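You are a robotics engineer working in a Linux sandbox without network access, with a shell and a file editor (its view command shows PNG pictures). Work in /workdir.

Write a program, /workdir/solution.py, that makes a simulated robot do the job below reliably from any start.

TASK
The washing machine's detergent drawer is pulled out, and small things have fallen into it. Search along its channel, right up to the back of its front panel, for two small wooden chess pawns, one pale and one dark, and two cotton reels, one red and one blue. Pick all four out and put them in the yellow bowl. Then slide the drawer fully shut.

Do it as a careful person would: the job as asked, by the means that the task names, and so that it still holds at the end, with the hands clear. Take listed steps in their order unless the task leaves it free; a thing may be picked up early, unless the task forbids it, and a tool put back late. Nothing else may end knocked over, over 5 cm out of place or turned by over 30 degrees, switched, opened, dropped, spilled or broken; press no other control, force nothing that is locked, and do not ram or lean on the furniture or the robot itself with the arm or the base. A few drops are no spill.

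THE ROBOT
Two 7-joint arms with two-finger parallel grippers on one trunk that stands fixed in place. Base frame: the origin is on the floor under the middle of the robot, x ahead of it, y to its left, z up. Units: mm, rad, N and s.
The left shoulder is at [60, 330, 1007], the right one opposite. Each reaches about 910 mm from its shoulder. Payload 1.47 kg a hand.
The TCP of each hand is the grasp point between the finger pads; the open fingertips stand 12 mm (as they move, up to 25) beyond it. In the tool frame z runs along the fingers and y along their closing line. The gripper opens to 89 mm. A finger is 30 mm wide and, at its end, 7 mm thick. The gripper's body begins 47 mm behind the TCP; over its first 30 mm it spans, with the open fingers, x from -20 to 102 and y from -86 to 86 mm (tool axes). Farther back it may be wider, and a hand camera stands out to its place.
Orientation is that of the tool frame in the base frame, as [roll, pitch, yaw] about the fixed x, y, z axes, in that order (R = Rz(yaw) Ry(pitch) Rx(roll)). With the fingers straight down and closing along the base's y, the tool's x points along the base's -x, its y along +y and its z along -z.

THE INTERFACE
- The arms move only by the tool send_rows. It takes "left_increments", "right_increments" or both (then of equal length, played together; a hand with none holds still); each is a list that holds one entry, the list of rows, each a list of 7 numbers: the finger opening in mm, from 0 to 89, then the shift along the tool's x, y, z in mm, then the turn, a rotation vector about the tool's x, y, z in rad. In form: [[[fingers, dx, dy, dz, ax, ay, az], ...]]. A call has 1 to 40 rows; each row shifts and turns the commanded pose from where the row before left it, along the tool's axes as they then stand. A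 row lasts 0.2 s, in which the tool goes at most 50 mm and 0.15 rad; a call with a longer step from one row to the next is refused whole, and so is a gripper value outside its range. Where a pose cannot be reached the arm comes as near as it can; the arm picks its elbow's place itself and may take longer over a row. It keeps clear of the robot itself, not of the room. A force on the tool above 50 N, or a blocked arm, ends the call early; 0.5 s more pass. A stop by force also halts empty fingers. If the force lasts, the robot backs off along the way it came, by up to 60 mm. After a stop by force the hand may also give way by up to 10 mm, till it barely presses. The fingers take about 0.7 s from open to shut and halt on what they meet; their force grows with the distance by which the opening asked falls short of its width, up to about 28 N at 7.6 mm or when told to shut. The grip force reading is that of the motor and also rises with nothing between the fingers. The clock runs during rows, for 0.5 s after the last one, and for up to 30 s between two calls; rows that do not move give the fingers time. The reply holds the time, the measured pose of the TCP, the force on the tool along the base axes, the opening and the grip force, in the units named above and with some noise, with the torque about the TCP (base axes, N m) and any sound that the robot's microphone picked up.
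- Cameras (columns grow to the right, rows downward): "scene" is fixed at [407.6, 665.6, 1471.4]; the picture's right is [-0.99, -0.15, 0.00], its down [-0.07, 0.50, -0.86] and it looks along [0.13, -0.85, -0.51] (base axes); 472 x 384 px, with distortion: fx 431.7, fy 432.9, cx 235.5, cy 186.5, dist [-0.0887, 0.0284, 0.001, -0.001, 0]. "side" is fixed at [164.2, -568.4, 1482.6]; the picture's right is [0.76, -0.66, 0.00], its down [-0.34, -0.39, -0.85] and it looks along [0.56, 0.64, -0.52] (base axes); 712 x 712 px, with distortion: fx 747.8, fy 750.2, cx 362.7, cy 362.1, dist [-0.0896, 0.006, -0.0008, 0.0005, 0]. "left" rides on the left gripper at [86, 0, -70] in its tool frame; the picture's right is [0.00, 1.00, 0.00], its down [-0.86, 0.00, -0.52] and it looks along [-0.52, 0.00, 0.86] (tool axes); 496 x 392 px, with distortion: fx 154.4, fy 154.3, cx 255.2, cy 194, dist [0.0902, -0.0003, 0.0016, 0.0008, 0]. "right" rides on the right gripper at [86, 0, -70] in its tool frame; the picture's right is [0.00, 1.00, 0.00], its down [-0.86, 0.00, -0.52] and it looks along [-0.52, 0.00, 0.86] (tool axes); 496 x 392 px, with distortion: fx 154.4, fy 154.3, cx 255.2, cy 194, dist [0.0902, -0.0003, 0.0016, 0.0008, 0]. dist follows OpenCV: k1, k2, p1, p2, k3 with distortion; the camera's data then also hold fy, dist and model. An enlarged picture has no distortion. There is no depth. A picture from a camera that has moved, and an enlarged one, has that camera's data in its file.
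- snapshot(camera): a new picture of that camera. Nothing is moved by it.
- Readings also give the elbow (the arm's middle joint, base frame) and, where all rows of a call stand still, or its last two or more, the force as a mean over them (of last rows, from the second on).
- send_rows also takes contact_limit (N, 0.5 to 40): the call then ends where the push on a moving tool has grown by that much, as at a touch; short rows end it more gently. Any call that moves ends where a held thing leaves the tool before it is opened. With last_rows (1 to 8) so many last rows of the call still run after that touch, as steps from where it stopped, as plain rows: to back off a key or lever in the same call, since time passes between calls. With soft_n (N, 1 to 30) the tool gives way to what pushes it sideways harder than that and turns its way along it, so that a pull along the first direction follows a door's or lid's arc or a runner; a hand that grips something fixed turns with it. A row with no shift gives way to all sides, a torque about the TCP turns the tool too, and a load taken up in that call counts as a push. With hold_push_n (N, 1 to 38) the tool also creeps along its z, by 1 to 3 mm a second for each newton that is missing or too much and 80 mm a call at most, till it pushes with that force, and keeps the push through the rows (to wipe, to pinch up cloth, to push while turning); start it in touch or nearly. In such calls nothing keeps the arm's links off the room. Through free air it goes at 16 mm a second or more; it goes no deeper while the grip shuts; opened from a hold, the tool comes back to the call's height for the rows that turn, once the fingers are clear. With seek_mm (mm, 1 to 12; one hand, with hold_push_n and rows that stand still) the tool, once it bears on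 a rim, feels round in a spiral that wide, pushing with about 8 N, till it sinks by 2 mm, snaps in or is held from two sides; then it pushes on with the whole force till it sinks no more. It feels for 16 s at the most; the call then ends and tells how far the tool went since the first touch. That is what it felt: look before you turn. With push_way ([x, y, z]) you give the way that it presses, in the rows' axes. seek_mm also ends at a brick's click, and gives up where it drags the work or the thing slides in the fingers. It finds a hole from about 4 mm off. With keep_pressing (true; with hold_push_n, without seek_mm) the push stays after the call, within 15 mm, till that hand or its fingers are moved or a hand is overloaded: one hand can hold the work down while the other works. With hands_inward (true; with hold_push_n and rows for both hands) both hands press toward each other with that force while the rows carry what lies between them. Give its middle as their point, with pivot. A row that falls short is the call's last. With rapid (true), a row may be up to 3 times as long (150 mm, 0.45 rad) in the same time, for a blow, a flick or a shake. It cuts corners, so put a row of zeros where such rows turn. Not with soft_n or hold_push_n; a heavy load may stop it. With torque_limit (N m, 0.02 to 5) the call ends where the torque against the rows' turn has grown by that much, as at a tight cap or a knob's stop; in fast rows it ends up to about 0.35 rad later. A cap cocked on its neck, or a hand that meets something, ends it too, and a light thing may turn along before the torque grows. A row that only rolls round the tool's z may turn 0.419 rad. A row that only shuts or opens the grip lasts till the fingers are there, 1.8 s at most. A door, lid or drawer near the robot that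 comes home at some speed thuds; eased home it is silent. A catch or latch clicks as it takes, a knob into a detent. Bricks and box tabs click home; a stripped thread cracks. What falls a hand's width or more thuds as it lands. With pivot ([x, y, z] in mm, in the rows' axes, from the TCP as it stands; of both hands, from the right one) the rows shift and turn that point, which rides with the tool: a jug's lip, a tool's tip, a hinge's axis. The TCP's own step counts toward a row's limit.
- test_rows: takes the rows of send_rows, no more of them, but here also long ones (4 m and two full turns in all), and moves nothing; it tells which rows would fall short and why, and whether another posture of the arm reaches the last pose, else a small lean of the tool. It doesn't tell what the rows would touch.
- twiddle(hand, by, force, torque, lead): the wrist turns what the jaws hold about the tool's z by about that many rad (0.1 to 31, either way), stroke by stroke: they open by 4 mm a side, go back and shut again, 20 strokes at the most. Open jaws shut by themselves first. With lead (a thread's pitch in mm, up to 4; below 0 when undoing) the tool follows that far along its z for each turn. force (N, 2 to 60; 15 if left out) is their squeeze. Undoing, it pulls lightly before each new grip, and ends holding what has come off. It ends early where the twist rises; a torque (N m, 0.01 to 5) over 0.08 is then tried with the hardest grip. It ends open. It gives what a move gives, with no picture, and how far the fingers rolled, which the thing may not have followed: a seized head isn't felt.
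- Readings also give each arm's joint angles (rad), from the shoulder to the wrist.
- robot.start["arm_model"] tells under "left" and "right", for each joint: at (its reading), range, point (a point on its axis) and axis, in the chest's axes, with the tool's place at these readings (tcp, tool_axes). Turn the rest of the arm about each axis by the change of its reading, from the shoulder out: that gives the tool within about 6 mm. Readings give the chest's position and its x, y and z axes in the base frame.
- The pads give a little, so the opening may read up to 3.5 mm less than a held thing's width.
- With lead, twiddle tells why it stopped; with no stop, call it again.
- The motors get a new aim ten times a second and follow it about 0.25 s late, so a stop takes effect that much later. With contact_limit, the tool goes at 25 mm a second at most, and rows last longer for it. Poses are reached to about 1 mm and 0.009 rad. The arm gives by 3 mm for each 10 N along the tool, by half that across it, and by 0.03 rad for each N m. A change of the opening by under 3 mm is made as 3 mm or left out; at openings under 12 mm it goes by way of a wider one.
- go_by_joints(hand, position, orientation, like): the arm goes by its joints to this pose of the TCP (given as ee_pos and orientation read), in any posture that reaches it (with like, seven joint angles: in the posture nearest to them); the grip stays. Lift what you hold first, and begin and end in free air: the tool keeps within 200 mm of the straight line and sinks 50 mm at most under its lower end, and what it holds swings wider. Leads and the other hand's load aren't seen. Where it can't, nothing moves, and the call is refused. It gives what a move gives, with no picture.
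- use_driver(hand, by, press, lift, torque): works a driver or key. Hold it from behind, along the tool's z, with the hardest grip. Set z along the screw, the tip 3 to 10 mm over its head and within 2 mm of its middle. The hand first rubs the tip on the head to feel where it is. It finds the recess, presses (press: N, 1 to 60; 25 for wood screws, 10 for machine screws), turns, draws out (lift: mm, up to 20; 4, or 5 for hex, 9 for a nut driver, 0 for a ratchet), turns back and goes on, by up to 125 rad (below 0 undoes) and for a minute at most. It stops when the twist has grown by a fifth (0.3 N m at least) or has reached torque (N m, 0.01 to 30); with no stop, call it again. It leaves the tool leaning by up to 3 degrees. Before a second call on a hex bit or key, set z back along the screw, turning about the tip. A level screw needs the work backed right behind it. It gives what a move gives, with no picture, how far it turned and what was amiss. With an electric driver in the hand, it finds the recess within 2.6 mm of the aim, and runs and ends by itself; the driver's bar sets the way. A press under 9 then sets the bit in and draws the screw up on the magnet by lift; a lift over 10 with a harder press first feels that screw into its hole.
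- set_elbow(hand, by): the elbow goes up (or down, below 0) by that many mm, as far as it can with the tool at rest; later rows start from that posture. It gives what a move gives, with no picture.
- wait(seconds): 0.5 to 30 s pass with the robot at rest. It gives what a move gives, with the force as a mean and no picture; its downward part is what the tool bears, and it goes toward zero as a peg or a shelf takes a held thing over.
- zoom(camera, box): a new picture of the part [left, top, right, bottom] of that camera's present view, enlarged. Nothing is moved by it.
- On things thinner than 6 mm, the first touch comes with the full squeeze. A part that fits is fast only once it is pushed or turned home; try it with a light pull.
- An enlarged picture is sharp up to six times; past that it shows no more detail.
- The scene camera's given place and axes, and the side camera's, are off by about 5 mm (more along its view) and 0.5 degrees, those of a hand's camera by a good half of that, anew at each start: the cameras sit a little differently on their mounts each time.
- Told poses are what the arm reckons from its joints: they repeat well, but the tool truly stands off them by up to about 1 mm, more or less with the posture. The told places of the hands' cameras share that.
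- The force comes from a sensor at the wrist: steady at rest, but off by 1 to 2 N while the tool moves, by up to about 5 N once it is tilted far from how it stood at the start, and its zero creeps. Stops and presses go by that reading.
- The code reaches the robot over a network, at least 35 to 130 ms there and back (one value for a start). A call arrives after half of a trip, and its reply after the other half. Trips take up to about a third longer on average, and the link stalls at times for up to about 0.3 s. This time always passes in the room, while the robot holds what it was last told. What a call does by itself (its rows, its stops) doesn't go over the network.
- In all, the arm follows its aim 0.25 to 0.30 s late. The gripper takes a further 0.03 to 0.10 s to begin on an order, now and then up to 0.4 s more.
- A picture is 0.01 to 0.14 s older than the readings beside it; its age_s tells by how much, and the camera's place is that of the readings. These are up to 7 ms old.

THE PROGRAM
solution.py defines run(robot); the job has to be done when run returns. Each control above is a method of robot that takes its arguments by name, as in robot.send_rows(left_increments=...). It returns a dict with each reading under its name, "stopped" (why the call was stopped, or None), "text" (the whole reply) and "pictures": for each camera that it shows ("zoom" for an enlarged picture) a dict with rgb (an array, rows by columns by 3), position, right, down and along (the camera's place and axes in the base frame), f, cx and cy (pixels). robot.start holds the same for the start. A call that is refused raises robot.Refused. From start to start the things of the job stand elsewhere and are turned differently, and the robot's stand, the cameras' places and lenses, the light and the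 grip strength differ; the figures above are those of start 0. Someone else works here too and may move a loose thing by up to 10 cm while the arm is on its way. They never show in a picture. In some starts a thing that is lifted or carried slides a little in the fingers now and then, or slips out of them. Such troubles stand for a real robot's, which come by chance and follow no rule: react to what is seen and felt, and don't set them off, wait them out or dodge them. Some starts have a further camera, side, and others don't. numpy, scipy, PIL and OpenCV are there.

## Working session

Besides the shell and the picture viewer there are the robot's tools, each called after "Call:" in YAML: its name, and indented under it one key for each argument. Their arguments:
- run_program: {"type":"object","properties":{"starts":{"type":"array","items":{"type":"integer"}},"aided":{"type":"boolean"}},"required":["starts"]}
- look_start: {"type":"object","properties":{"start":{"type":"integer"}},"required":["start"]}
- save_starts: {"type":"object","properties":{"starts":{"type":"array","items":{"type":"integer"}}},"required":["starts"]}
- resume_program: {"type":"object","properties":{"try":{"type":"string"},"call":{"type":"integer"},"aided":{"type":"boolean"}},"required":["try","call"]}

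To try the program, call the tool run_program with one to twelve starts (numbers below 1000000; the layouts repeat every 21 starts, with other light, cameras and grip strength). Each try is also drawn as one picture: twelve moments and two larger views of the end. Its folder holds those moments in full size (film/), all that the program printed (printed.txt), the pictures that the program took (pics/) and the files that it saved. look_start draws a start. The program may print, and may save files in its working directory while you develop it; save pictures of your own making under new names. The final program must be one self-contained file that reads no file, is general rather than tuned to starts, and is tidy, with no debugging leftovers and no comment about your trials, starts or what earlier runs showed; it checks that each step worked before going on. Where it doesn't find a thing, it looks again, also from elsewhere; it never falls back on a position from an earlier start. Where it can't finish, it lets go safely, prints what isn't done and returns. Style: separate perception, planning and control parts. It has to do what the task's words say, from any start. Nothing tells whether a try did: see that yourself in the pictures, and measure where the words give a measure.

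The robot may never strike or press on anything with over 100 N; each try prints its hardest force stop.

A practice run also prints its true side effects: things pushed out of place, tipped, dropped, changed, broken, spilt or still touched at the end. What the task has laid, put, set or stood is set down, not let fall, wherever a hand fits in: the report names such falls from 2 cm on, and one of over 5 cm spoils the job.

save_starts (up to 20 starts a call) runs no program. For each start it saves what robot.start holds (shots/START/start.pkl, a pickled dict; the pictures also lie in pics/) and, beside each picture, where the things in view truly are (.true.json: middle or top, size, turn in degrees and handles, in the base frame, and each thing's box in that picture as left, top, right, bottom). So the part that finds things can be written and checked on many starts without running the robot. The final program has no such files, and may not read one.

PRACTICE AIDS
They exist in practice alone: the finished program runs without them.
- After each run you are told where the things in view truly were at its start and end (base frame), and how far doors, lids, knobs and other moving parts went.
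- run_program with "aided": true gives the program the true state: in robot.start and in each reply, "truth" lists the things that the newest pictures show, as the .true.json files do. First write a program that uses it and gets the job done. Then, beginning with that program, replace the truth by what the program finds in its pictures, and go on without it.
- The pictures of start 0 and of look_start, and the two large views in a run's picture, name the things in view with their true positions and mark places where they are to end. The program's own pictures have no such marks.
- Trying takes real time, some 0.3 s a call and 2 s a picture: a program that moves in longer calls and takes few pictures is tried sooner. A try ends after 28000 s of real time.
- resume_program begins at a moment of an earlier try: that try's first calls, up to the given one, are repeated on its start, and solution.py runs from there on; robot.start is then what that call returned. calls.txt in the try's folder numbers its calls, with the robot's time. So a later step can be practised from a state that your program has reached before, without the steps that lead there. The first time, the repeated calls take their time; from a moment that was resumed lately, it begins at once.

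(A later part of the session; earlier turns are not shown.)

```bash
cd /workdir && wc -l src/*.py final.py solution.py && cat mk.sh && cat src/a_head.py src/b_shapes.py src/c1_see.py
```

```text
    24 src/a_head.py
   179 src/b_shapes.py
   169 src/c1_see.py
   179 src/c2_items.py
   189 src/d_plan.py
   123 src/e_control.py
   406 src/f_job.py
   144 src/t_job.py
    33 src/t_tap.py
    49 src/z_dev.py
  1269 final.py
  1318 solution.py
  4082 total
#!/bin/bash
cd /workdir; cat src/{a_head,b_shapes,c1_see,c2_items,d_plan,e_control,f_job}.py > final.py
cp final.py solution.py; for x in "$@"; do cat src/$x.py >> solution.py; done
python -c "import ast;ast.parse(open('solution.py').read())" && wc -l final.py
"""Empty the washing machine's detergent drawer into the yellow bowl, then shut it.

Parts: shapes (what the things and the hand look like), perception (where they
are), planning (where the hand fits), control (moving the arm) and the job.
Units are mm, rad and N; positions are in the robot's base frame unless noted.
"""
from collections import Counter
from dataclasses import dataclass, replace
from functools import lru_cache
from typing import Callable

import cv2
import numpy as np
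from scipy.ndimage import gaussian_filter1d
from scipy.optimize import least_squares
from scipy.spatial.transform import Rotation

UP = np.array([0.0, 0.0, 1.0])


class Trouble(Exception):
    """A step failed in a way that trying again does not mend."""


# =============================================================================
# Shapes
# =============================================================================

# The drawer, in its own frame: u runs from the back of the front panel into the
# machine, v to the left of the channel's middle line, z up from the floor.
CHANNEL_FLOOR, WALL_TOP, WALL_THICK = 760.0, 811.0, 3.0
CHANNEL_HALF, CHANNEL_START = 62.0, 5.0
PANEL_TOP, PANEL_THICK, PANEL_SIDES = 828.0, 16.5, (-81.5, 86.5)
WORKTOP, WORKTOP_UNDERSIDE, WORKTOP_DEPTH = 910.0, 870.0, 560.0
LINTEL, LINTEL_SETBACK = 836.0, 3.5     # the machine's front over the channel, behind the worktop's edge
SHUT_SETBACK = 0.7                      # the front of the shut panel, behind that edge

# The bowl's inside as (radius, height over its foot).
BOWL_INSIDE = np.array([(0, 7), (36, 7), (42, 12), (47, 16), (53, 22), (58, 30),
                        (62, 40), (66, 52), (68, 59), (72, 59)], float)
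BOWL_RIM, BOWL_HEIGHT, BOWL_FLOOR = 68.5, 58.5, WORKTOP + BOWL_INSIDE[0, 1]

# Pawns and reels are turned shapes, given as (height along the axis, radius).
PAWN = np.array([(0, 13), (5, 13), (8, 10.3), (21, 5.5), (24.3, 9), (26, 4.5),
                 (31, 7), (34, 6.6), (40, 2)], float)
REEL = np.array([(0, 15), (3, 15), (3.01, 13.3), (44.99, 13.3), (45, 15), (48, 15)], float)
PAWN_LYING = np.radians(101)            # how far its axis then leans from the vertical
PROFILES = {"pale pawn": PAWN, "dark pawn": PAWN, "red reel": REEL, "blue reel": REEL}

PAD_HALF, PAD_LENGTH = 15.0, 40.0


def turn(angle):
    """Rotation about the vertical."""
    c, s = np.cos(angle), np.sin(angle)
    return np.array([[c, -s, 0], [s, c, 0], [0, 0, 1]])


def bearing(vector):
    return float(np.arctan2(vector[1], vector[0]))


def level(angle):
    return np.array([np.cos(angle), np.sin(angle), 0.0])


def apart(one, other):
    """The distance between points as seen from above."""
    return np.linalg.norm((one - other)[..., :2], axis=-1)


@dataclass(frozen=True)
class Pose:
    """A pose of the tool with its fingers' closing line level.

    The fingers point down, tipped by pitch toward the compass angle heading.
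    """
    position: np.ndarray
    heading: float
    pitch: float

    @property
    def axes(self):
        c, s = np.cos(self.pitch), np.sin(self.pitch)
        return turn(self.heading) @ np.array([[-c, 0, s], [0, 1, 0], [-s, 0, -c]])

    def shifted(self, by):
        return replace(self, position=self.position + by)

    def at_height(self, z):
        return self.shifted((z - self.position[2]) * UP)


@dataclass(frozen=True)
class Drawer:
    """Where the drawer's frame lies, and the u of the worktop's edge in it."""
    origin: np.ndarray
    heading: float
    edge: float

    def to_base(self, points):
        return self.origin + np.asarray(points, float) @ turn(self.heading).T

    def to_own(self, points):
        return (np.asarray(points, float) - self.origin) @ turn(self.heading)

    @property
    def edge_point(self):
        return self.to_base((self.edge, 0, 0))


@dataclass(frozen=True)
class Item:
    """A pawn or reel: the middle of its foot and the direction of its axis."""
    name: str
    foot: np.ndarray
    axis: np.ndarray

    @property
    def profile(self):
        return PROFILES[self.name]

    @property
    def middle(self):
        return self.foot + self.axis * self.profile[-1, 0] / 2

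    @property
    def upright(self):
        return self.axis[2] > 0.8

    def rings(self, profile, count):
        """Points on circles round the axis, one circle for each (height, radius)."""
        side = np.cross(self.axis, [1.0, 0, 0] if self.upright else UP)
        side /= np.linalg.norm(side)
        angle = np.linspace(0, 2 * np.pi, count, endpoint=False)[:, None]
        circle = np.cos(angle) * side + np.sin(angle) * np.cross(self.axis, side)
        return self.foot + profile[:, 0, None, None] * self.axis + profile[:, 1, None, None] * circle

    def surface(self, spacing):
        """Points all over the surface, the two ends included."""
        outline = np.vstack([(0, 0), self.profile, (self.profile[-1, 0], 0)])
        dense = np.vstack([line(a, b, spacing) for a, b in zip(outline, outline[1:])])
        return self.rings(dense, int(2 * np.pi * self.profile[:, 1].max() / spacing)).reshape(-1, 3)

    def moved(self, rotation, shift):
        return Item(self.name, rotation @ self.foot + shift, rotation @ self.axis)


def line(start, end, spacing):
    start, end = np.asarray(start, float), np.asarray(end, float)
    return np.linspace(start, end, int(np.linalg.norm(end - start) / spacing) + 2)


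def prism(outline, spacing):
    """Points on the edges of a solid given by two matching loops of corners."""
    near, far = np.asarray(outline, float)
    edges = [*zip(near, np.roll(near, 1, 0)), *zip(far, np.roll(far, 1, 0)), *zip(near, far)]
    return np.vstack([line(a, b, spacing) for a, b in edges])


def across_x(half_width, corners, spacing):
    return prism([[(x, y, z) for y, z in corners] for x in (-half_width, half_width)], spacing)


def across_y(half_width, corners, spacing):
    return prism([[(x, y, z) for x, z in corners] for y in (-half_width, half_width)], spacing)


def knuckle_angle(gap):
    return np.arcsin((gap / 2 - 9) / 55)


def fingertip(gap):
    """How far the fingertips stand beyond the TCP at this opening."""
    return 55 * np.cos(knuckle_angle(gap)) - 30.3


@lru_cache(maxsize=None)
def finger_points(gap):
    """The edges of both pads and their ribs, in the tool frame."""
    y, z = gap / 2, fingertip(gap)
    pad = across_x(PAD_HALF, [(y, z), (y + 6.2, z), (y + 6.2, z - PAD_LENGTH), (y, z - PAD_LENGTH)], 2.5)
    rib = across_x(8, [(y + 6, z - 7.5), (y + 13, z - 7.5), (y + 13, z - PAD_LENGTH)], 3)
    one = np.vstack([pad, rib])
    return np.vstack([one, one * (1, -1, 1)])


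@lru_cache(maxsize=None)
def body_points(gap):
    """The edges of the linkage, the housing and the camera, in the tool frame."""
    y, z, bend = gap / 2, fingertip(gap), knuckle_angle(gap) + 0.48
    elbow = (35 + 56 * np.sin(bend), 56 * np.cos(bend) - 91)
    link = np.vstack([
        across_x(14, [(y + 4, z - 40), (y + 17, z - 42), (y + 18, z - 50), (14, -50)], 4),
        across_x(9, [(y + 15, z - 40), (y + 32, z - 56), (y + 33, z - 64)], 4),
        across_x(6, [(y + 32, z - 56), elbow, (50, -85)], 4)])
    housing = [(-18, -47), (25, -47), (31, -80), (40, -160), (-40, -160), (-26, -80)]
    return np.vstack([
        link, link * (1, -1, 1), across_y(50, housing, 8), across_y(20, housing, 8),
        across_y(16, [(-56, -80), (-26, -80), (-32, -120), (-56, -120)], 6),
        across_y(13, [(73, -77), (93, -65), (107, -87), (88, -99)], 5)])


# =============================================================================
# Perception
# =============================================================================

class View:
    """An undistorted picture and the place of its camera."""

    def __init__(self, picture):
        self.rgb = np.asarray(picture["rgb"], np.float32)
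        self.pale = self.rgb.min(axis=2)
        self.focal, self.centre = picture["f"], np.array([picture["cx"], picture["cy"]])
        self.told_position = np.array(picture["position"], float)
        self.told_axes = np.column_stack([picture["right"], picture["down"], picture["along"]])
        self.correct(np.zeros(6))

    def correct(self, mount_error):
        """Allow for the camera's shift and turn on its mount, both in its own axes."""
        self.position = self.told_position + self.told_axes @ mount_error[:3]
        self.axes = self.told_axes @ Rotation.from_rotvec(mount_error[3:]).as_matrix()
        return self

    def project(self, points):
        local = (points - self.position) @ self.axes
        return local[..., :2] / np.maximum(local[..., 2:], 1e-3) * self.focal + self.centre

    def rays(self, pixels):
        flat = (pixels - self.centre) / self.focal
        rays = flat @ self.axes[:, :2].T + self.axes[:, 2]
        return rays / np.linalg.norm(rays, axis=-1, keepdims=True)

    def at_height(self, rays, z):
        return self.position + rays * (z - self.position[2]) / rays[..., 2:]

    def sample(self, channel, points, outside=0.0):
        """The values of a picture-sized array where a 2-D array of points is seen."""
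        pixels = np.clip(self.project(points), -9, 9999).astype(np.float32)
        return cv2.remap(channel, pixels, None, cv2.INTER_LINEAR, borderValue=(outside,) * 3)


def plane(centre, z, half, step, heading=0.0):
    """A square level grid of points; its rows run along the heading."""
    count = round(half / step)
    u, v = np.meshgrid(*[np.arange(-count, count + 1) * step] * 2, indexing="ij")
    return np.dstack([u, v, 0 * u]) @ turn(heading).T + (centre[0], centre[1], z)


def radii(half, step):
    return np.linalg.norm(plane((0, 0), 0, half, step), axis=2)


def disc(radius):
    return (radii(radius, 1) <= radius + 0.3).astype(np.uint8)


def peaks(score, points, least, spacing):
    """The points at which a score peaks, the best first and placed between the grid's lines."""
    found = []
    score = np.pad(score[1:-1, 1:-1], 1, constant_values=-np.inf)
    rows, columns = np.nonzero((score >= cv2.dilate(score, disc(spacing))) & (score > least))
    for i, j in sorted(zip(rows, columns), key=lambda cell: -score[cell]):
        point = points[i, j].copy()
        for (a, b, c), step in ((score[i - 1:i + 2, j], points[1, 0]), (score[i, j - 1:j + 2], points[0, 1])):
            if np.isfinite(a + c) and a + c < 2 * b:
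                point += (step - points[0, 0]) * (a - c) / (a - 2 * b + c) / 2
        found.append(point)
    return found


def find_reel_tops(view, centre, half, step=0.5):
    """The white ends, with their dark holes, of reels that stand in the channel."""
    points = plane(centre, CHANNEL_FLOOR + REEL[-1, 0], half + 18, step)
    whiteness = view.sample(view.pale, points)
    radius = radii(18, step)

    def mean_within(inner, outer):
        ring = (np.clip((radius - inner) / step + 0.5, 0, 1)
                * np.clip((outer - radius) / step + 0.5, 0, 1)).astype(np.float32)
        return cv2.filter2D(whiteness, -1, ring / ring.sum())

    face = mean_within(4.5, 14) + 20
    hole, outline = 1 - (mean_within(-1, 3) + 20) / face, 1 - (mean_within(15.5, 18) + 20) / face
    turns = [np.sqrt(np.maximum(x, 0)) for x in (hole, outline)]
    score = turns[0] * turns[1] * np.minimum(face / np.percentile(whiteness, 97), 1)
    return peaks(score, points, 0.25, round(12 / step))[:2]


def calibrate(views, tops):
    """The mount's error under which all views agree on where the reels' tops are."""
    sightings = [(view, k, view.project(point))
                 for view in views for point in find_reel_tops(view, np.mean(tops, axis=0), 75)
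                 for k, top in enumerate(tops) if np.linalg.norm(point - top) < 18]

    def errors(x):
        places = tops + np.insert(x[6:].reshape(-1, 2), 2, 0, axis=1)
        misses = [view.correct(x[:6]).at_height(view.rays(pixel), places[k, 2]) - places[k]
                  for view, k, pixel in sightings]
        return np.concatenate([x[:3] / 3, x[3:6] / 0.0055, x[6:] / 10, *(m[:2] / 0.2 for m in misses)])

    x = np.zeros(6 + 2 * len(tops))
    for scale in (30, 2):
        x = least_squares(errors, x, loss="cauchy", f_scale=scale, x_scale="jac").x
    agreeing = np.sum(np.linalg.norm(errors(x)[len(x):].reshape(-1, 2), axis=1) < 4)
    return x[:6] if agreeing >= len(views) else None


def find_worktop_edge(views, centre):
    """The worktop's pale edge over the machine's black front: (heading square to it, a point on it)."""
    def steepest(headings, step):
        found = []
        for heading in headings:
            points = plane(centre, WORKTOP_UNDERSIDE, 130, step, heading)[:, ::4]
            rises = [np.nan_to_num(np.gradient(view.sample(view.pale, points, np.nan), axis=0)) for view in views]
            rise = gaussian_filter1d(np.mean(rises, axis=(0, 2)), 1.5)
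            found.append((rise.max(), heading, points[rise.argmax()].mean(axis=0)))
        return max(found, key=lambda f: f[0])[1:]

    heading, _ = steepest(np.radians(np.arange(-90, 91, 1.0)), 1.0)
    heading, point = steepest(heading + np.radians(np.arange(-1, 1.01, 0.1)), 0.4)
    return heading, point - 0.5 * level(heading)


def find_drawer(views, centre, heading, edge_point, step=0.5):
    """The drawer, found by the bright thin tops of its three walls, or None."""
    points = plane(centre, WALL_TOP, 150, step, heading)
    lines = np.mean([cv2.morphologyEx(np.log(view.sample(view.pale, points) + 20), cv2.MORPH_TOPHAT,
                                      disc(round(3 / step))).clip(0, 0.5) for view in views], axis=0)
    lines = cv2.GaussianBlur(lines, (0, 0), 0.6 / step)
    side, front, reach = CHANNEL_HALF + 1.5, CHANNEL_START - 1, round(70 / step)
    score = 1.0
    for wall in (line((8, -side), (68, -side), step), line((8, side), (68, side), step),
                 line((front, -55), (front, 55), step)):
        stencil = np.zeros((2 * reach + 1,) * 2, np.float32)
        stencil[tuple(np.rint(wall / step + reach).astype(int).T)] = 1
        score = score * np.cbrt(cv2.filter2D(lines, -1, stencil / stencil.sum(), borderType=cv2.BORDER_CONSTANT))
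    for origin in peaks(score, points, 0.07, 10):
        edge = (edge_point - origin) @ level(heading)
        if 40 < edge < 125:
            return Drawer(origin * (1, 1, 0), heading, edge)
    return None


def rim_score(view, points, step):
    """How well a yellow ring with a pale inside fits round each point of a level grid."""
    tint = np.median((view.rgb + 8) / (view.rgb[..., 1:2] + 8), axis=(0, 1))
    red, green, blue = np.moveaxis((view.rgb + 8) / tint, 2, 0)
    yellow = np.clip(((np.minimum(red, 1.15 * green) - blue) / np.maximum(red, green) - 0.2) / 0.25, 0, 1)
    pale = (1 - yellow) * np.clip(view.pale / np.percentile(view.pale, 70), 0, 1)
    yellow, pale = (view.sample(channel.astype(np.float32), points) for channel in (yellow, pale))
    score = np.zeros(points.shape[:2], np.float32)
    for angle in np.linspace(0, 2 * np.pi, 72, endpoint=False):
        def at(channel, radius):
            u, v, _ = level(angle) * radius / step
            return cv2.warpAffine(channel, np.array([[1, 0, -v], [0, 1, -u]]), channel.shape[::-1])
        score += at(yellow, BOWL_RIM + 0.5) * at(pale, BOWL_RIM - 2.5 - 2 * step) / 72
    return score


def find_bowl(views, centre, half):
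    """The middle of the bowl's foot, or None."""
    for reach, step in ((half, 1.5), (6, 0.5)):
        points = plane(centre, WORKTOP + BOWL_HEIGHT, reach + BOWL_RIM + 3, step)
        score = np.mean([rim_score(view, points, step) for view in views], axis=0)
        found = peaks(cv2.GaussianBlur(score, (0, 0), 1.0), points, 0.28 if step > 1 else 0.1, 5)
        if not found:
            return None
        centre = found[0] - BOWL_HEIGHT * UP
    return centre
```

```bash
cd /workdir && cat src/c2_items.py src/d_plan.py
```

```text
@dataclass(frozen=True)
class Place:
    """Where to look for items: the height they rest at, and which lines of sight lead there."""
    floor: float
    shows: Callable


def in_channel(drawer):
    def shows(view, rays):
        def at(z):
            return np.moveaxis(drawer.to_own(view.at_height(rays, z)), -1, 0)
        u, v, _ = at(WALL_TOP)
        return ((np.abs(v) < CHANNEL_HALF) & (u > CHANNEL_START) & (at(PANEL_TOP)[0] > 1)
                & (at(LINTEL)[0] < drawer.edge + LINTEL_SETBACK - 2) & (at(WORKTOP_UNDERSIDE)[0] < drawer.edge - 2))
    return Place(CHANNEL_FLOOR, shows)


def in_bowl(bowl):
    return Place(BOWL_FLOOR,
                 lambda view, rays: apart(view.at_height(rays, WORKTOP + BOWL_HEIGHT), bowl) < BOWL_RIM - 5)


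def on_worktop(drawer, bowl):
    def shows(view, rays):
        u = drawer.to_own(view.at_height(rays, WORKTOP + 20))[..., 0] - drawer.edge
        beside = [apart(view.at_height(rays, WORKTOP + z), bowl) > radius + 7 for radius, z in BOWL_INSIDE[1:]]
        return (u > -20) & (u < WORKTOP_DEPTH) & np.all(beside, axis=0)
    return Place(WORKTOP, shows)


class Evidence:
    """What one view shows of a place: the pixels that have each item's colour, and the bare ones."""

    def __init__(self, view, place):
        self.view = view
        pixels = np.dstack(np.meshgrid(*map(np.arange, view.pale.shape[::-1])))
        rays = view.rays(pixels)
        inside = place.shows(view, rays) & (rays[..., 2] < -0.2)
        distance = (place.floor + 20 - view.position[2]) / np.minimum(rays[..., 2], -0.2)
        self.pixel_size = distance * (rays @ view.axes[:, 2]) ** 1.5 / view.focal
        logs = np.log(cv2.GaussianBlur(view.rgb, (0, 0), 1.0) + 4)
        tints = np.dstack([logs[..., 0] - logs[..., 1], logs[..., 1] - logs[..., 2], logs.max(axis=2)])
        ground = np.median(tints[inside], axis=0) if inside.any() else 0
        red, yellow, light = np.moveaxis(tints - ground, 2, 0)
        size = np.median(self.pixel_size)

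        def tidied(mask, gaps, specks):
            mask = cv2.morphologyEx(mask.astype(np.uint8), cv2.MORPH_OPEN, disc(1))
            mask = cv2.morphologyEx(mask, cv2.MORPH_CLOSE, disc(round(gaps / size))) & inside
            return cv2.morphologyEx(mask, cv2.MORPH_OPEN, disc(round(specks / size)))

        bright = {"blue reel": (red + yellow < -0.15) & (yellow < -0.07),
                  "pale pawn": (yellow > 0.15) & (yellow > 1.15 * red) & (red > 0.03) & (light > -1.3),
                  "red reel": (red > 0.2) & (yellow < 0.2 * red + 0.01) & (light + 2.5 * red > -0.1)}
        self.masks = {name: tidied(mask, 0.8, 1.0) for name, mask in bright.items()}
        fringes = cv2.dilate(np.max(list(self.masks.values()), axis=0), disc(round(1.0 / size)))
        brown = (red + 0.5 * yellow > 0.27 + 0.2 * light) & (red > 0.015) & (light < -0.45)
        self.masks["dark pawn"] = tidied(brown & (fringes == 0), 2.2, 2.0)
        self.bare = inside & ~np.any(list(self.masks.values()), axis=0)

    def blobs(self, name):
        """The patches of an item's colour that are about its size or less: (area, line of sight)."""
        _, _, stats, centres = cv2.connectedComponentsWithStats(self.masks[name])
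        areas = stats[1:, cv2.CC_STAT_AREA] * self.pixel_size[tuple(centres[1:, ::-1].astype(int).T)] ** 2
        return [(area, self.view.rays(centre)) for area, centre in zip(areas, centres[1:]) if 20 < area < 2200]

    def window(self, name, around):
        """The part of the picture round a point: its corner, and its own, bare and other pixels in mm2."""
        rows, columns = self.bare.shape
        x, y = np.clip(self.view.project(around), 0, (columns - 1, rows - 1)).astype(int)
        half = int(55 / self.pixel_size[y, x])
        left, top = max(x - half, 0), max(y - half, 0)
        part = np.s_[top:y + half, left:x + half]
        own, bare = self.masks[name][part] > 0, self.bare[part]
        return np.array([left, top]), np.float32([own, bare, ~own & ~bare]) * np.float32(self.pixel_size[y, x] ** 2)


def silhouette(item, rings, view, corner, shape, flanges=False):
    """The pixels that the item's coloured part covers; with flanges, those that all of it covers."""
    rings = np.clip((view.project(rings) - corner) * 8, -8000, 8000).astype(np.int32)
    parts = [(k, 1) for k in range(len(rings) - 1)]
    if item.profile is REEL and not flanges:
        parts = [(2, 1), (4 if (view.position - item.middle) @ item.axis > 0 else 0, 0)]
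    mask = np.zeros(shape, np.uint8)
    for k, value in parts:
        cv2.fillConvexPoly(mask, cv2.convexHull(rings[k:k + 2].reshape(-1, 2)), value, shift=3)
    return mask


def climb(score, start, free, steps):
    """Compass search over the free entries of start. Returns the best score and where it is."""
    best = (score(start), start)
    for step in steps:
        for _ in range(8):
            before = best[0]
            for move in np.vstack([np.eye(len(start))[free], -np.eye(len(start))[free]]) * step:
                best = max(best, (score(best[1] + move), best[1] + move), key=lambda pair: pair[0])
            if best[0] == before:
                break
    return best


def fit_item(name, seen, near, floor):
    """The pose, standing, lying or leaning, whose outline best fits the item's colour near a point.

    Returns the item, the area of its colour that this explains, and the shares of
    that colour explained and of the outline filled.
    """
    profile, lever = PROFILES[name], 20.0
    windows = [(evidence.view, *evidence.window(name, near)) for evidence in seen]
    gains = [np.tensordot(np.float32([1, -0.8, -0.1]), layers, 1) for _, _, layers in windows]

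    def posed(x):
        """x holds the middle's x and y, the gap under the item, and its bearing and lean times lever."""
        lean = x[4] / lever
        axis = np.cos(lean) * UP + np.sin(lean) * level(x[3] / lever)
        lowest = np.min(profile[:, 0] * axis[2] - profile[:, 1] * abs(np.sin(lean)))
        foot = x[:3] - axis * profile[-1, 0] / 2
        return Item(name, np.append(foot[:2], floor + x[2] - lowest), axis)

    def outlines(item):
        rings = item.rings(profile, 14)
        return [silhouette(item, rings, view, corner, layers.shape[1:]) for view, corner, layers in windows]

    def score(x):
        covered = sum(cv2.mean(gain, mask)[0] * cv2.countNonZero(mask) for gain, mask in zip(gains, outlines(posed(x))))
        return covered - 2 * abs(x[2]) - 30 * max(-x[2], 0)

    def starts(lean, count, span=2 * np.pi):
        return [np.array([near[0], near[1], 0, span * k / count * lever, lean * lever]) for k in range(count)]

    def best_of(guesses, free, keep):
        rough = sorted((climb(score, x, [0, 1], (7, 3)) for x in guesses), key=lambda pair: -pair[0])
        return max((climb(score, x, free, (3, 1.5, 0.6, 0.25)) for _, x in rough[:keep]), key=lambda pair: pair[0])

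    standing = best_of(starts(0, 1), [0, 1], 1)
    lying = best_of(starts(np.pi / 2, 6, np.pi) if profile is REEL else starts(PAWN_LYING, 10), [0, 1, 3], 2)
    leaning = best_of([standing[1], lying[1], *starts(0.4, 5), *starts(1.0, 8)], [0, 1, 2, 3, 4], 3)
    margin = 0.06 * abs(leaning[0])
    item = posed(max((standing[0] + 1.5 * margin, standing[1]), (lying[0] + margin, lying[1]), leaning,
                     key=lambda pair: pair[0])[1])
    own, bare, _ = sum(layers[:, mask > 0].sum(axis=1) for (_, _, layers), mask in zip(windows, outlines(item)))
    return item, own, own / (sum(layers[0].sum() for _, _, layers in windows) + 1), own / (own + bare + 1)


def find_items(names, views, place):
    """Those of the named items that the views show in a place, by name."""
    seen, found = [Evidence(view, place) for view in views], {}
    for name in sorted(names, key=lambda n: (PROFILES[n] is PAWN, n == "dark pawn")):
        blobs = sorted(((area, evidence.view.at_height(ray, place.floor + 18))
                        for evidence in seen for area, ray in evidence.blobs(name)), key=lambda blob: -blob[0])
        spots = []
        for _, spot in blobs:
            if all(np.linalg.norm(spot - other) > 30 for other in spots):
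                spots.append(spot)
        fits = [fit_item(name, seen, spot, place.floor) for spot in spots[:4]]
        fits = [(area * explained * filled, item) for item, area, explained, filled in fits
                if area > 40 and min(explained, filled) > 0.55
                and all(np.linalg.norm(item.middle - other.middle) > 15 for other in found.values())]
        if fits:
            item = found[name] = max(fits, key=lambda fit: fit[0])[1]
            for evidence in seen:
                evidence.bare &= 0 == silhouette(item, item.rings(item.profile, 14), evidence.view,
                                                 np.zeros(2), evidence.bare.shape, flanges=True)
    return found


def find_in_channel(names, views, drawer):
    """As find_items, with standing reels placed more exactly by their white tops."""
    found = find_items(names, views, in_channel(drawer))
    for name, item in found.items():
        if item.profile is REEL and item.axis[2] > 0.99 and drawer.to_own(item.foot)[0] < drawer.edge - 15:
            tops = [top for view in views for top in find_reel_tops(view, item.foot, 3)
                    if apart(top, item.foot) < 3]
            if tops:
                found[name] = Item(name, np.append(np.mean(tops, axis=0)[:2], CHANNEL_FLOOR), UP)
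    return found


# =============================================================================
# Planning
# =============================================================================

class Relief:
    """The height of everything near one place. The hand always comes straight down."""

    CELL, SIZE = 0.5, 960

    def __init__(self, around, drawer, bowl, items):
        self.around, self.grown = around, {}
        self.to_cells = turn(drawer.heading)[:, :2] / self.CELL
        steps = (np.arange(self.SIZE) - self.SIZE // 2) * self.CELL
        u, v, _ = drawer.to_own(around)
        self.heights = furniture_height(*np.meshgrid(u + steps, v + steps, indexing="ij"),
                                        drawer, bowl).astype(np.float32)
        for item in items:
            if apart(item.middle, around) < 190:
                points = item.surface(0.35)
                np.maximum.at(self.heights.reshape(-1), self.cells(points), points[:, 2])

    def strides(self, offsets):
        return np.rint(offsets @ self.to_cells).astype(int) @ (self.SIZE, 1)

    def cells(self, points):
        return self.strides(points - self.around) + (self.SIZE + 1) * (self.SIZE // 2)

    def lowest(self, points, places, clearance):
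        """For each place, the least z to which the points may be lowered there."""
        if clearance not in self.grown:
            size = 2 * round(clearance / self.CELL) + 1
            disc = cv2.getStructuringElement(cv2.MORPH_ELLIPSE, (size, size))
            self.grown[clearance] = cv2.dilate(self.heights, disc) + min(clearance, 2.0)
        under = self.grown[clearance].take(self.cells(places)[:, None] + self.strides(points), mode="clip")
        return (under - points[:, 2].astype(np.float32)).max(axis=1)

    def lowest_hand(self, axes, gap, places, clearance):
        return np.maximum(self.lowest(finger_points(gap) @ axes.T, places, clearance),
                          self.lowest(body_points(gap) @ axes.T, places, clearance + 2))


def furniture_height(u, v, drawer, bowl):
    """The height of the drawer, the worktop and the bowl at (u, v)."""
    z = np.full(np.shape(u), CHANNEL_FLOOR)
    z[(u >= 0) & (np.abs(v) <= CHANNEL_HALF + WALL_THICK)
      & ((u <= CHANNEL_START) | (np.abs(v) >= CHANNEL_HALF))] = WALL_TOP
    z[(u >= -PANEL_THICK) & (u <= 0) & (v >= PANEL_SIDES[0]) & (v <= PANEL_SIDES[1])] = PANEL_TOP
    z[u >= drawer.edge] = WORKTOP
    centre = drawer.to_own(bowl)
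    radius = np.hypot(u - centre[0], v - centre[1])
    return np.where(radius <= BOWL_INSIDE[-1, 0], WORKTOP + np.interp(radius, *BOWL_INSIDE.T), z)


@dataclass(frozen=True)
class Grasp:
    pose: Pose
    opening: float
    width: float
    clearance: float
    bite: float     # how far the gripped spot lies inside the pads' edges
    merit: float

    @property
    def firm(self):
        return self.bite >= 6.0 and self.clearance >= 2.0 and self.width > 15


def grip_sites(item, headings):
    """Where an item can be pinched: (spot, width, useful depth, tool headings, worth)."""
    def along(height):
        return item.foot + item.axis * height

    reel = item.profile is REEL
    if item.upright:
        if reel:
            return [(along(45), 30.0, 20.0, headings, 0.0)]
        return [(along(24.3), 18.0, 13.0, headings, 0.0), (along(32), 14.0, 6.0, headings, -1.0)]
    lie = bearing(item.axis)

    def near(offset, spread):
        turned = [lie + offset + k * np.pi + d for k in range(-2, 3) for d in (-spread, 0, spread)]
        return [h for h in turned if headings[0] <= h <= headings[-1]]

    if reel:
        return [(along(24), 28.0, 12.0, near(0, 0.12), 0.0),
                (along(12), 29.0, 12.0, near(0, 0.12), -1.0),
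                (along(36), 29.0, 12.0, near(0, 0.12), -1.0),
                (along(24), 48.0, 12.0, near(np.pi / 2, 0.1), -1.0)]
    return [(along(4), 26.0, 11.0, near(0, 0.2), 0.0), (along(24.3), 18.0, 8.0, near(0, 0.2), -0.5),
            (along(20), 40.0, 8.0, near(np.pi / 2, 0.1), -3.0)]


def plan_grasps(item, relief, headings, pitches, best_heading, best_pitch):
    """Grasps that fit, the best first: deep, centred and with room round the fingers."""
    grasps = []
    offsets = np.arange(-18, 18.1, 1.5)
    for clearance in (4.0, 3.0, 2.0, 1.5):
        for spot, width, depth, site_headings, worth in grip_sites(item, headings):
            opening, tip = width + 2 * clearance + 1.5, fingertip(width)
            for heading in site_headings:
                for pitch in pitches:
                    axes = Pose(spot, heading, pitch).axes
                    wanted = spot - axes[:, 2] * (tip - depth) + offsets[:, None] * axes[:, 0]
                    floor = relief.lowest_hand(axes, opening, wanted, clearance) + tip - fingertip(opening)
                    places = np.column_stack([wanted[:, :2], np.maximum(wanted[:, 2], floor)])
                    x, _, z = ((spot - places) @ axes).T
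                    bite = np.minimum(PAD_HALF - np.abs(x), tip - z)
                    merit = (np.minimum(bite, 9) + 0.15 * (tip - z) - 0.08 * np.abs(x) + worth
                             - 6 / clearance - 1.5 * abs(heading - best_heading)
                             - 2.5 * abs(pitch - best_pitch))
                    k = np.argmax(merit)
                    if bite[k] >= 2.5:
                        grasps.append(Grasp(Pose(places[k], heading, pitch), opening, width,
                                            clearance, bite[k], merit[k]))
        if clearance <= 3 and any(g.bite >= 8 for g in grasps):
            break
    return sorted(grasps, key=lambda g: -g.merit)


def plan_drags(item, others, drawer, relief, headings):
    """Ways to draw an item out into the open with the shut fingertips on its top.

    The relief must not hold the item itself. Each way is (touching pose, shift), the best first.
    """
    spots = grid(item.middle, 18, 18, 2, drawer.heading)
    u, v, _ = drawer.to_own(spots).T
    way = np.linalg.norm(spots - item.middle, axis=1)
    reach = np.ptp(drawer.to_own(item.surface(4.0)), axis=0) / 2
    cramped = (np.maximum(reach[0] + 21 - u, 0) + 0.6 * np.maximum(u - (drawer.edge - 36), 0)
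               + np.maximum(np.abs(v) - (CHANNEL_HALF - reach[1] - 21), 0))
    for other in others:
        cramped += np.maximum(38 - np.linalg.norm(spots - other.middle, axis=1), 0)
    shift = spots[np.argmin(cramped + 0.3 * way + 100 * (way < 6))] - item.middle

    points = item.surface(1.0)
    top = points[points[:, 2] > points[:, 2].max() - 0.4]
    flat = item.upright and item.profile is REEL
    wanted = top.mean(axis=0) - (8 * shift / np.linalg.norm(shift) if flat else 0)
    spots = grid(top.mean(axis=0), 10, 10, 2, drawer.heading) if flat else wanted[None]
    spots = spots[np.linalg.norm(spots - top.mean(axis=0), axis=1) < 11]
    drags = []
    for heading in headings:
        for pitch in (0.0, 0.3, 0.45, 0.6, 0.75):
            axes = Pose(wanted, heading, pitch).axes
            for x in ([PAD_HALF] if pitch else [-9, -5, 0, 5, 9]):
                places = spots - axes @ (x, 0, fingertip(0))
                for clearance in (4.0, 2.0):
                    floor = np.max([relief.lowest_hand(axes, 0, places + share * shift, clearance)
                                    for share in (0, 0.5, 1)], axis=0)
                    cost = (np.linalg.norm(spots - wanted, axis=1) + (2 if flat else 10) * pitch
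                            + 0.15 * abs(x) + 3 * abs(heading - drawer.heading) - 2 * clearance)
                    cost[floor > places[:, 2] - 1] = np.inf
                    if np.isfinite(cost.min()):
                        drags.append((cost.min(), Pose(places[cost.argmin()], heading, pitch)))
    return [(pose, shift) for _, pose in sorted(drags, key=lambda d: d[0])]


def plan_setting_down(held, release_gap, orientation, spots, dislike, relief):
    """The best of the spots for the held item, which is given in the tool frame.

    Returns its cost, which is mostly how far the item could still sink, and the tool's pose.
    """
    item = held.moved(orientation.axes, np.zeros(3))
    points, places = item.surface(3.0), spots - item.middle
    rest = relief.lowest(points, places, 0.0)
    z = np.maximum(rest, relief.lowest_hand(orientation.axes, release_gap, places, 2.0))
    crowding = sum(np.minimum(relief.lowest(points, places, room) - 2 - rest, 15) for room in (2.0, 5.0))
    cost = z + points[:, 2].min() - BOWL_FLOOR + 0.3 * (z - rest) + 0.2 * crowding + dislike
    k = np.argmin(cost)
    return cost[k], replace(orientation, position=np.append(places[k, :2], z[k]))


def grid(centre, half_u, half_v, step, heading):
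    u, v = np.meshgrid(np.arange(-half_u, half_u + 0.1, step), np.arange(-half_v, half_v + 0.1, step))
    return centre + np.column_stack([u.ravel(), v.ravel(), 0 * u.ravel()]) @ turn(heading).T


def lifted(pose, gap, held=None):
    """The pose straight over this one in which the hand and its load pass over everything."""
    points = [finger_points(gap), body_points(gap)] + ([held.surface(4.0)] if held else [])
    return pose.at_height(WORKTOP + BOWL_HEIGHT + 20 - (np.vstack(points) @ pose.axes[2]).min())


def at_panel(drawer, pitch, past):
    """The pose in which the shut fingertips stand that far past the front of the drawer's panel."""
    ahead = (finger_points(0) @ Pose(UP, 0.0, pitch).axes[0]).max()
    return Pose(drawer.to_base((past - PANEL_THICK - ahead, 0, PANEL_TOP - 8)), drawer.heading, pitch)
```

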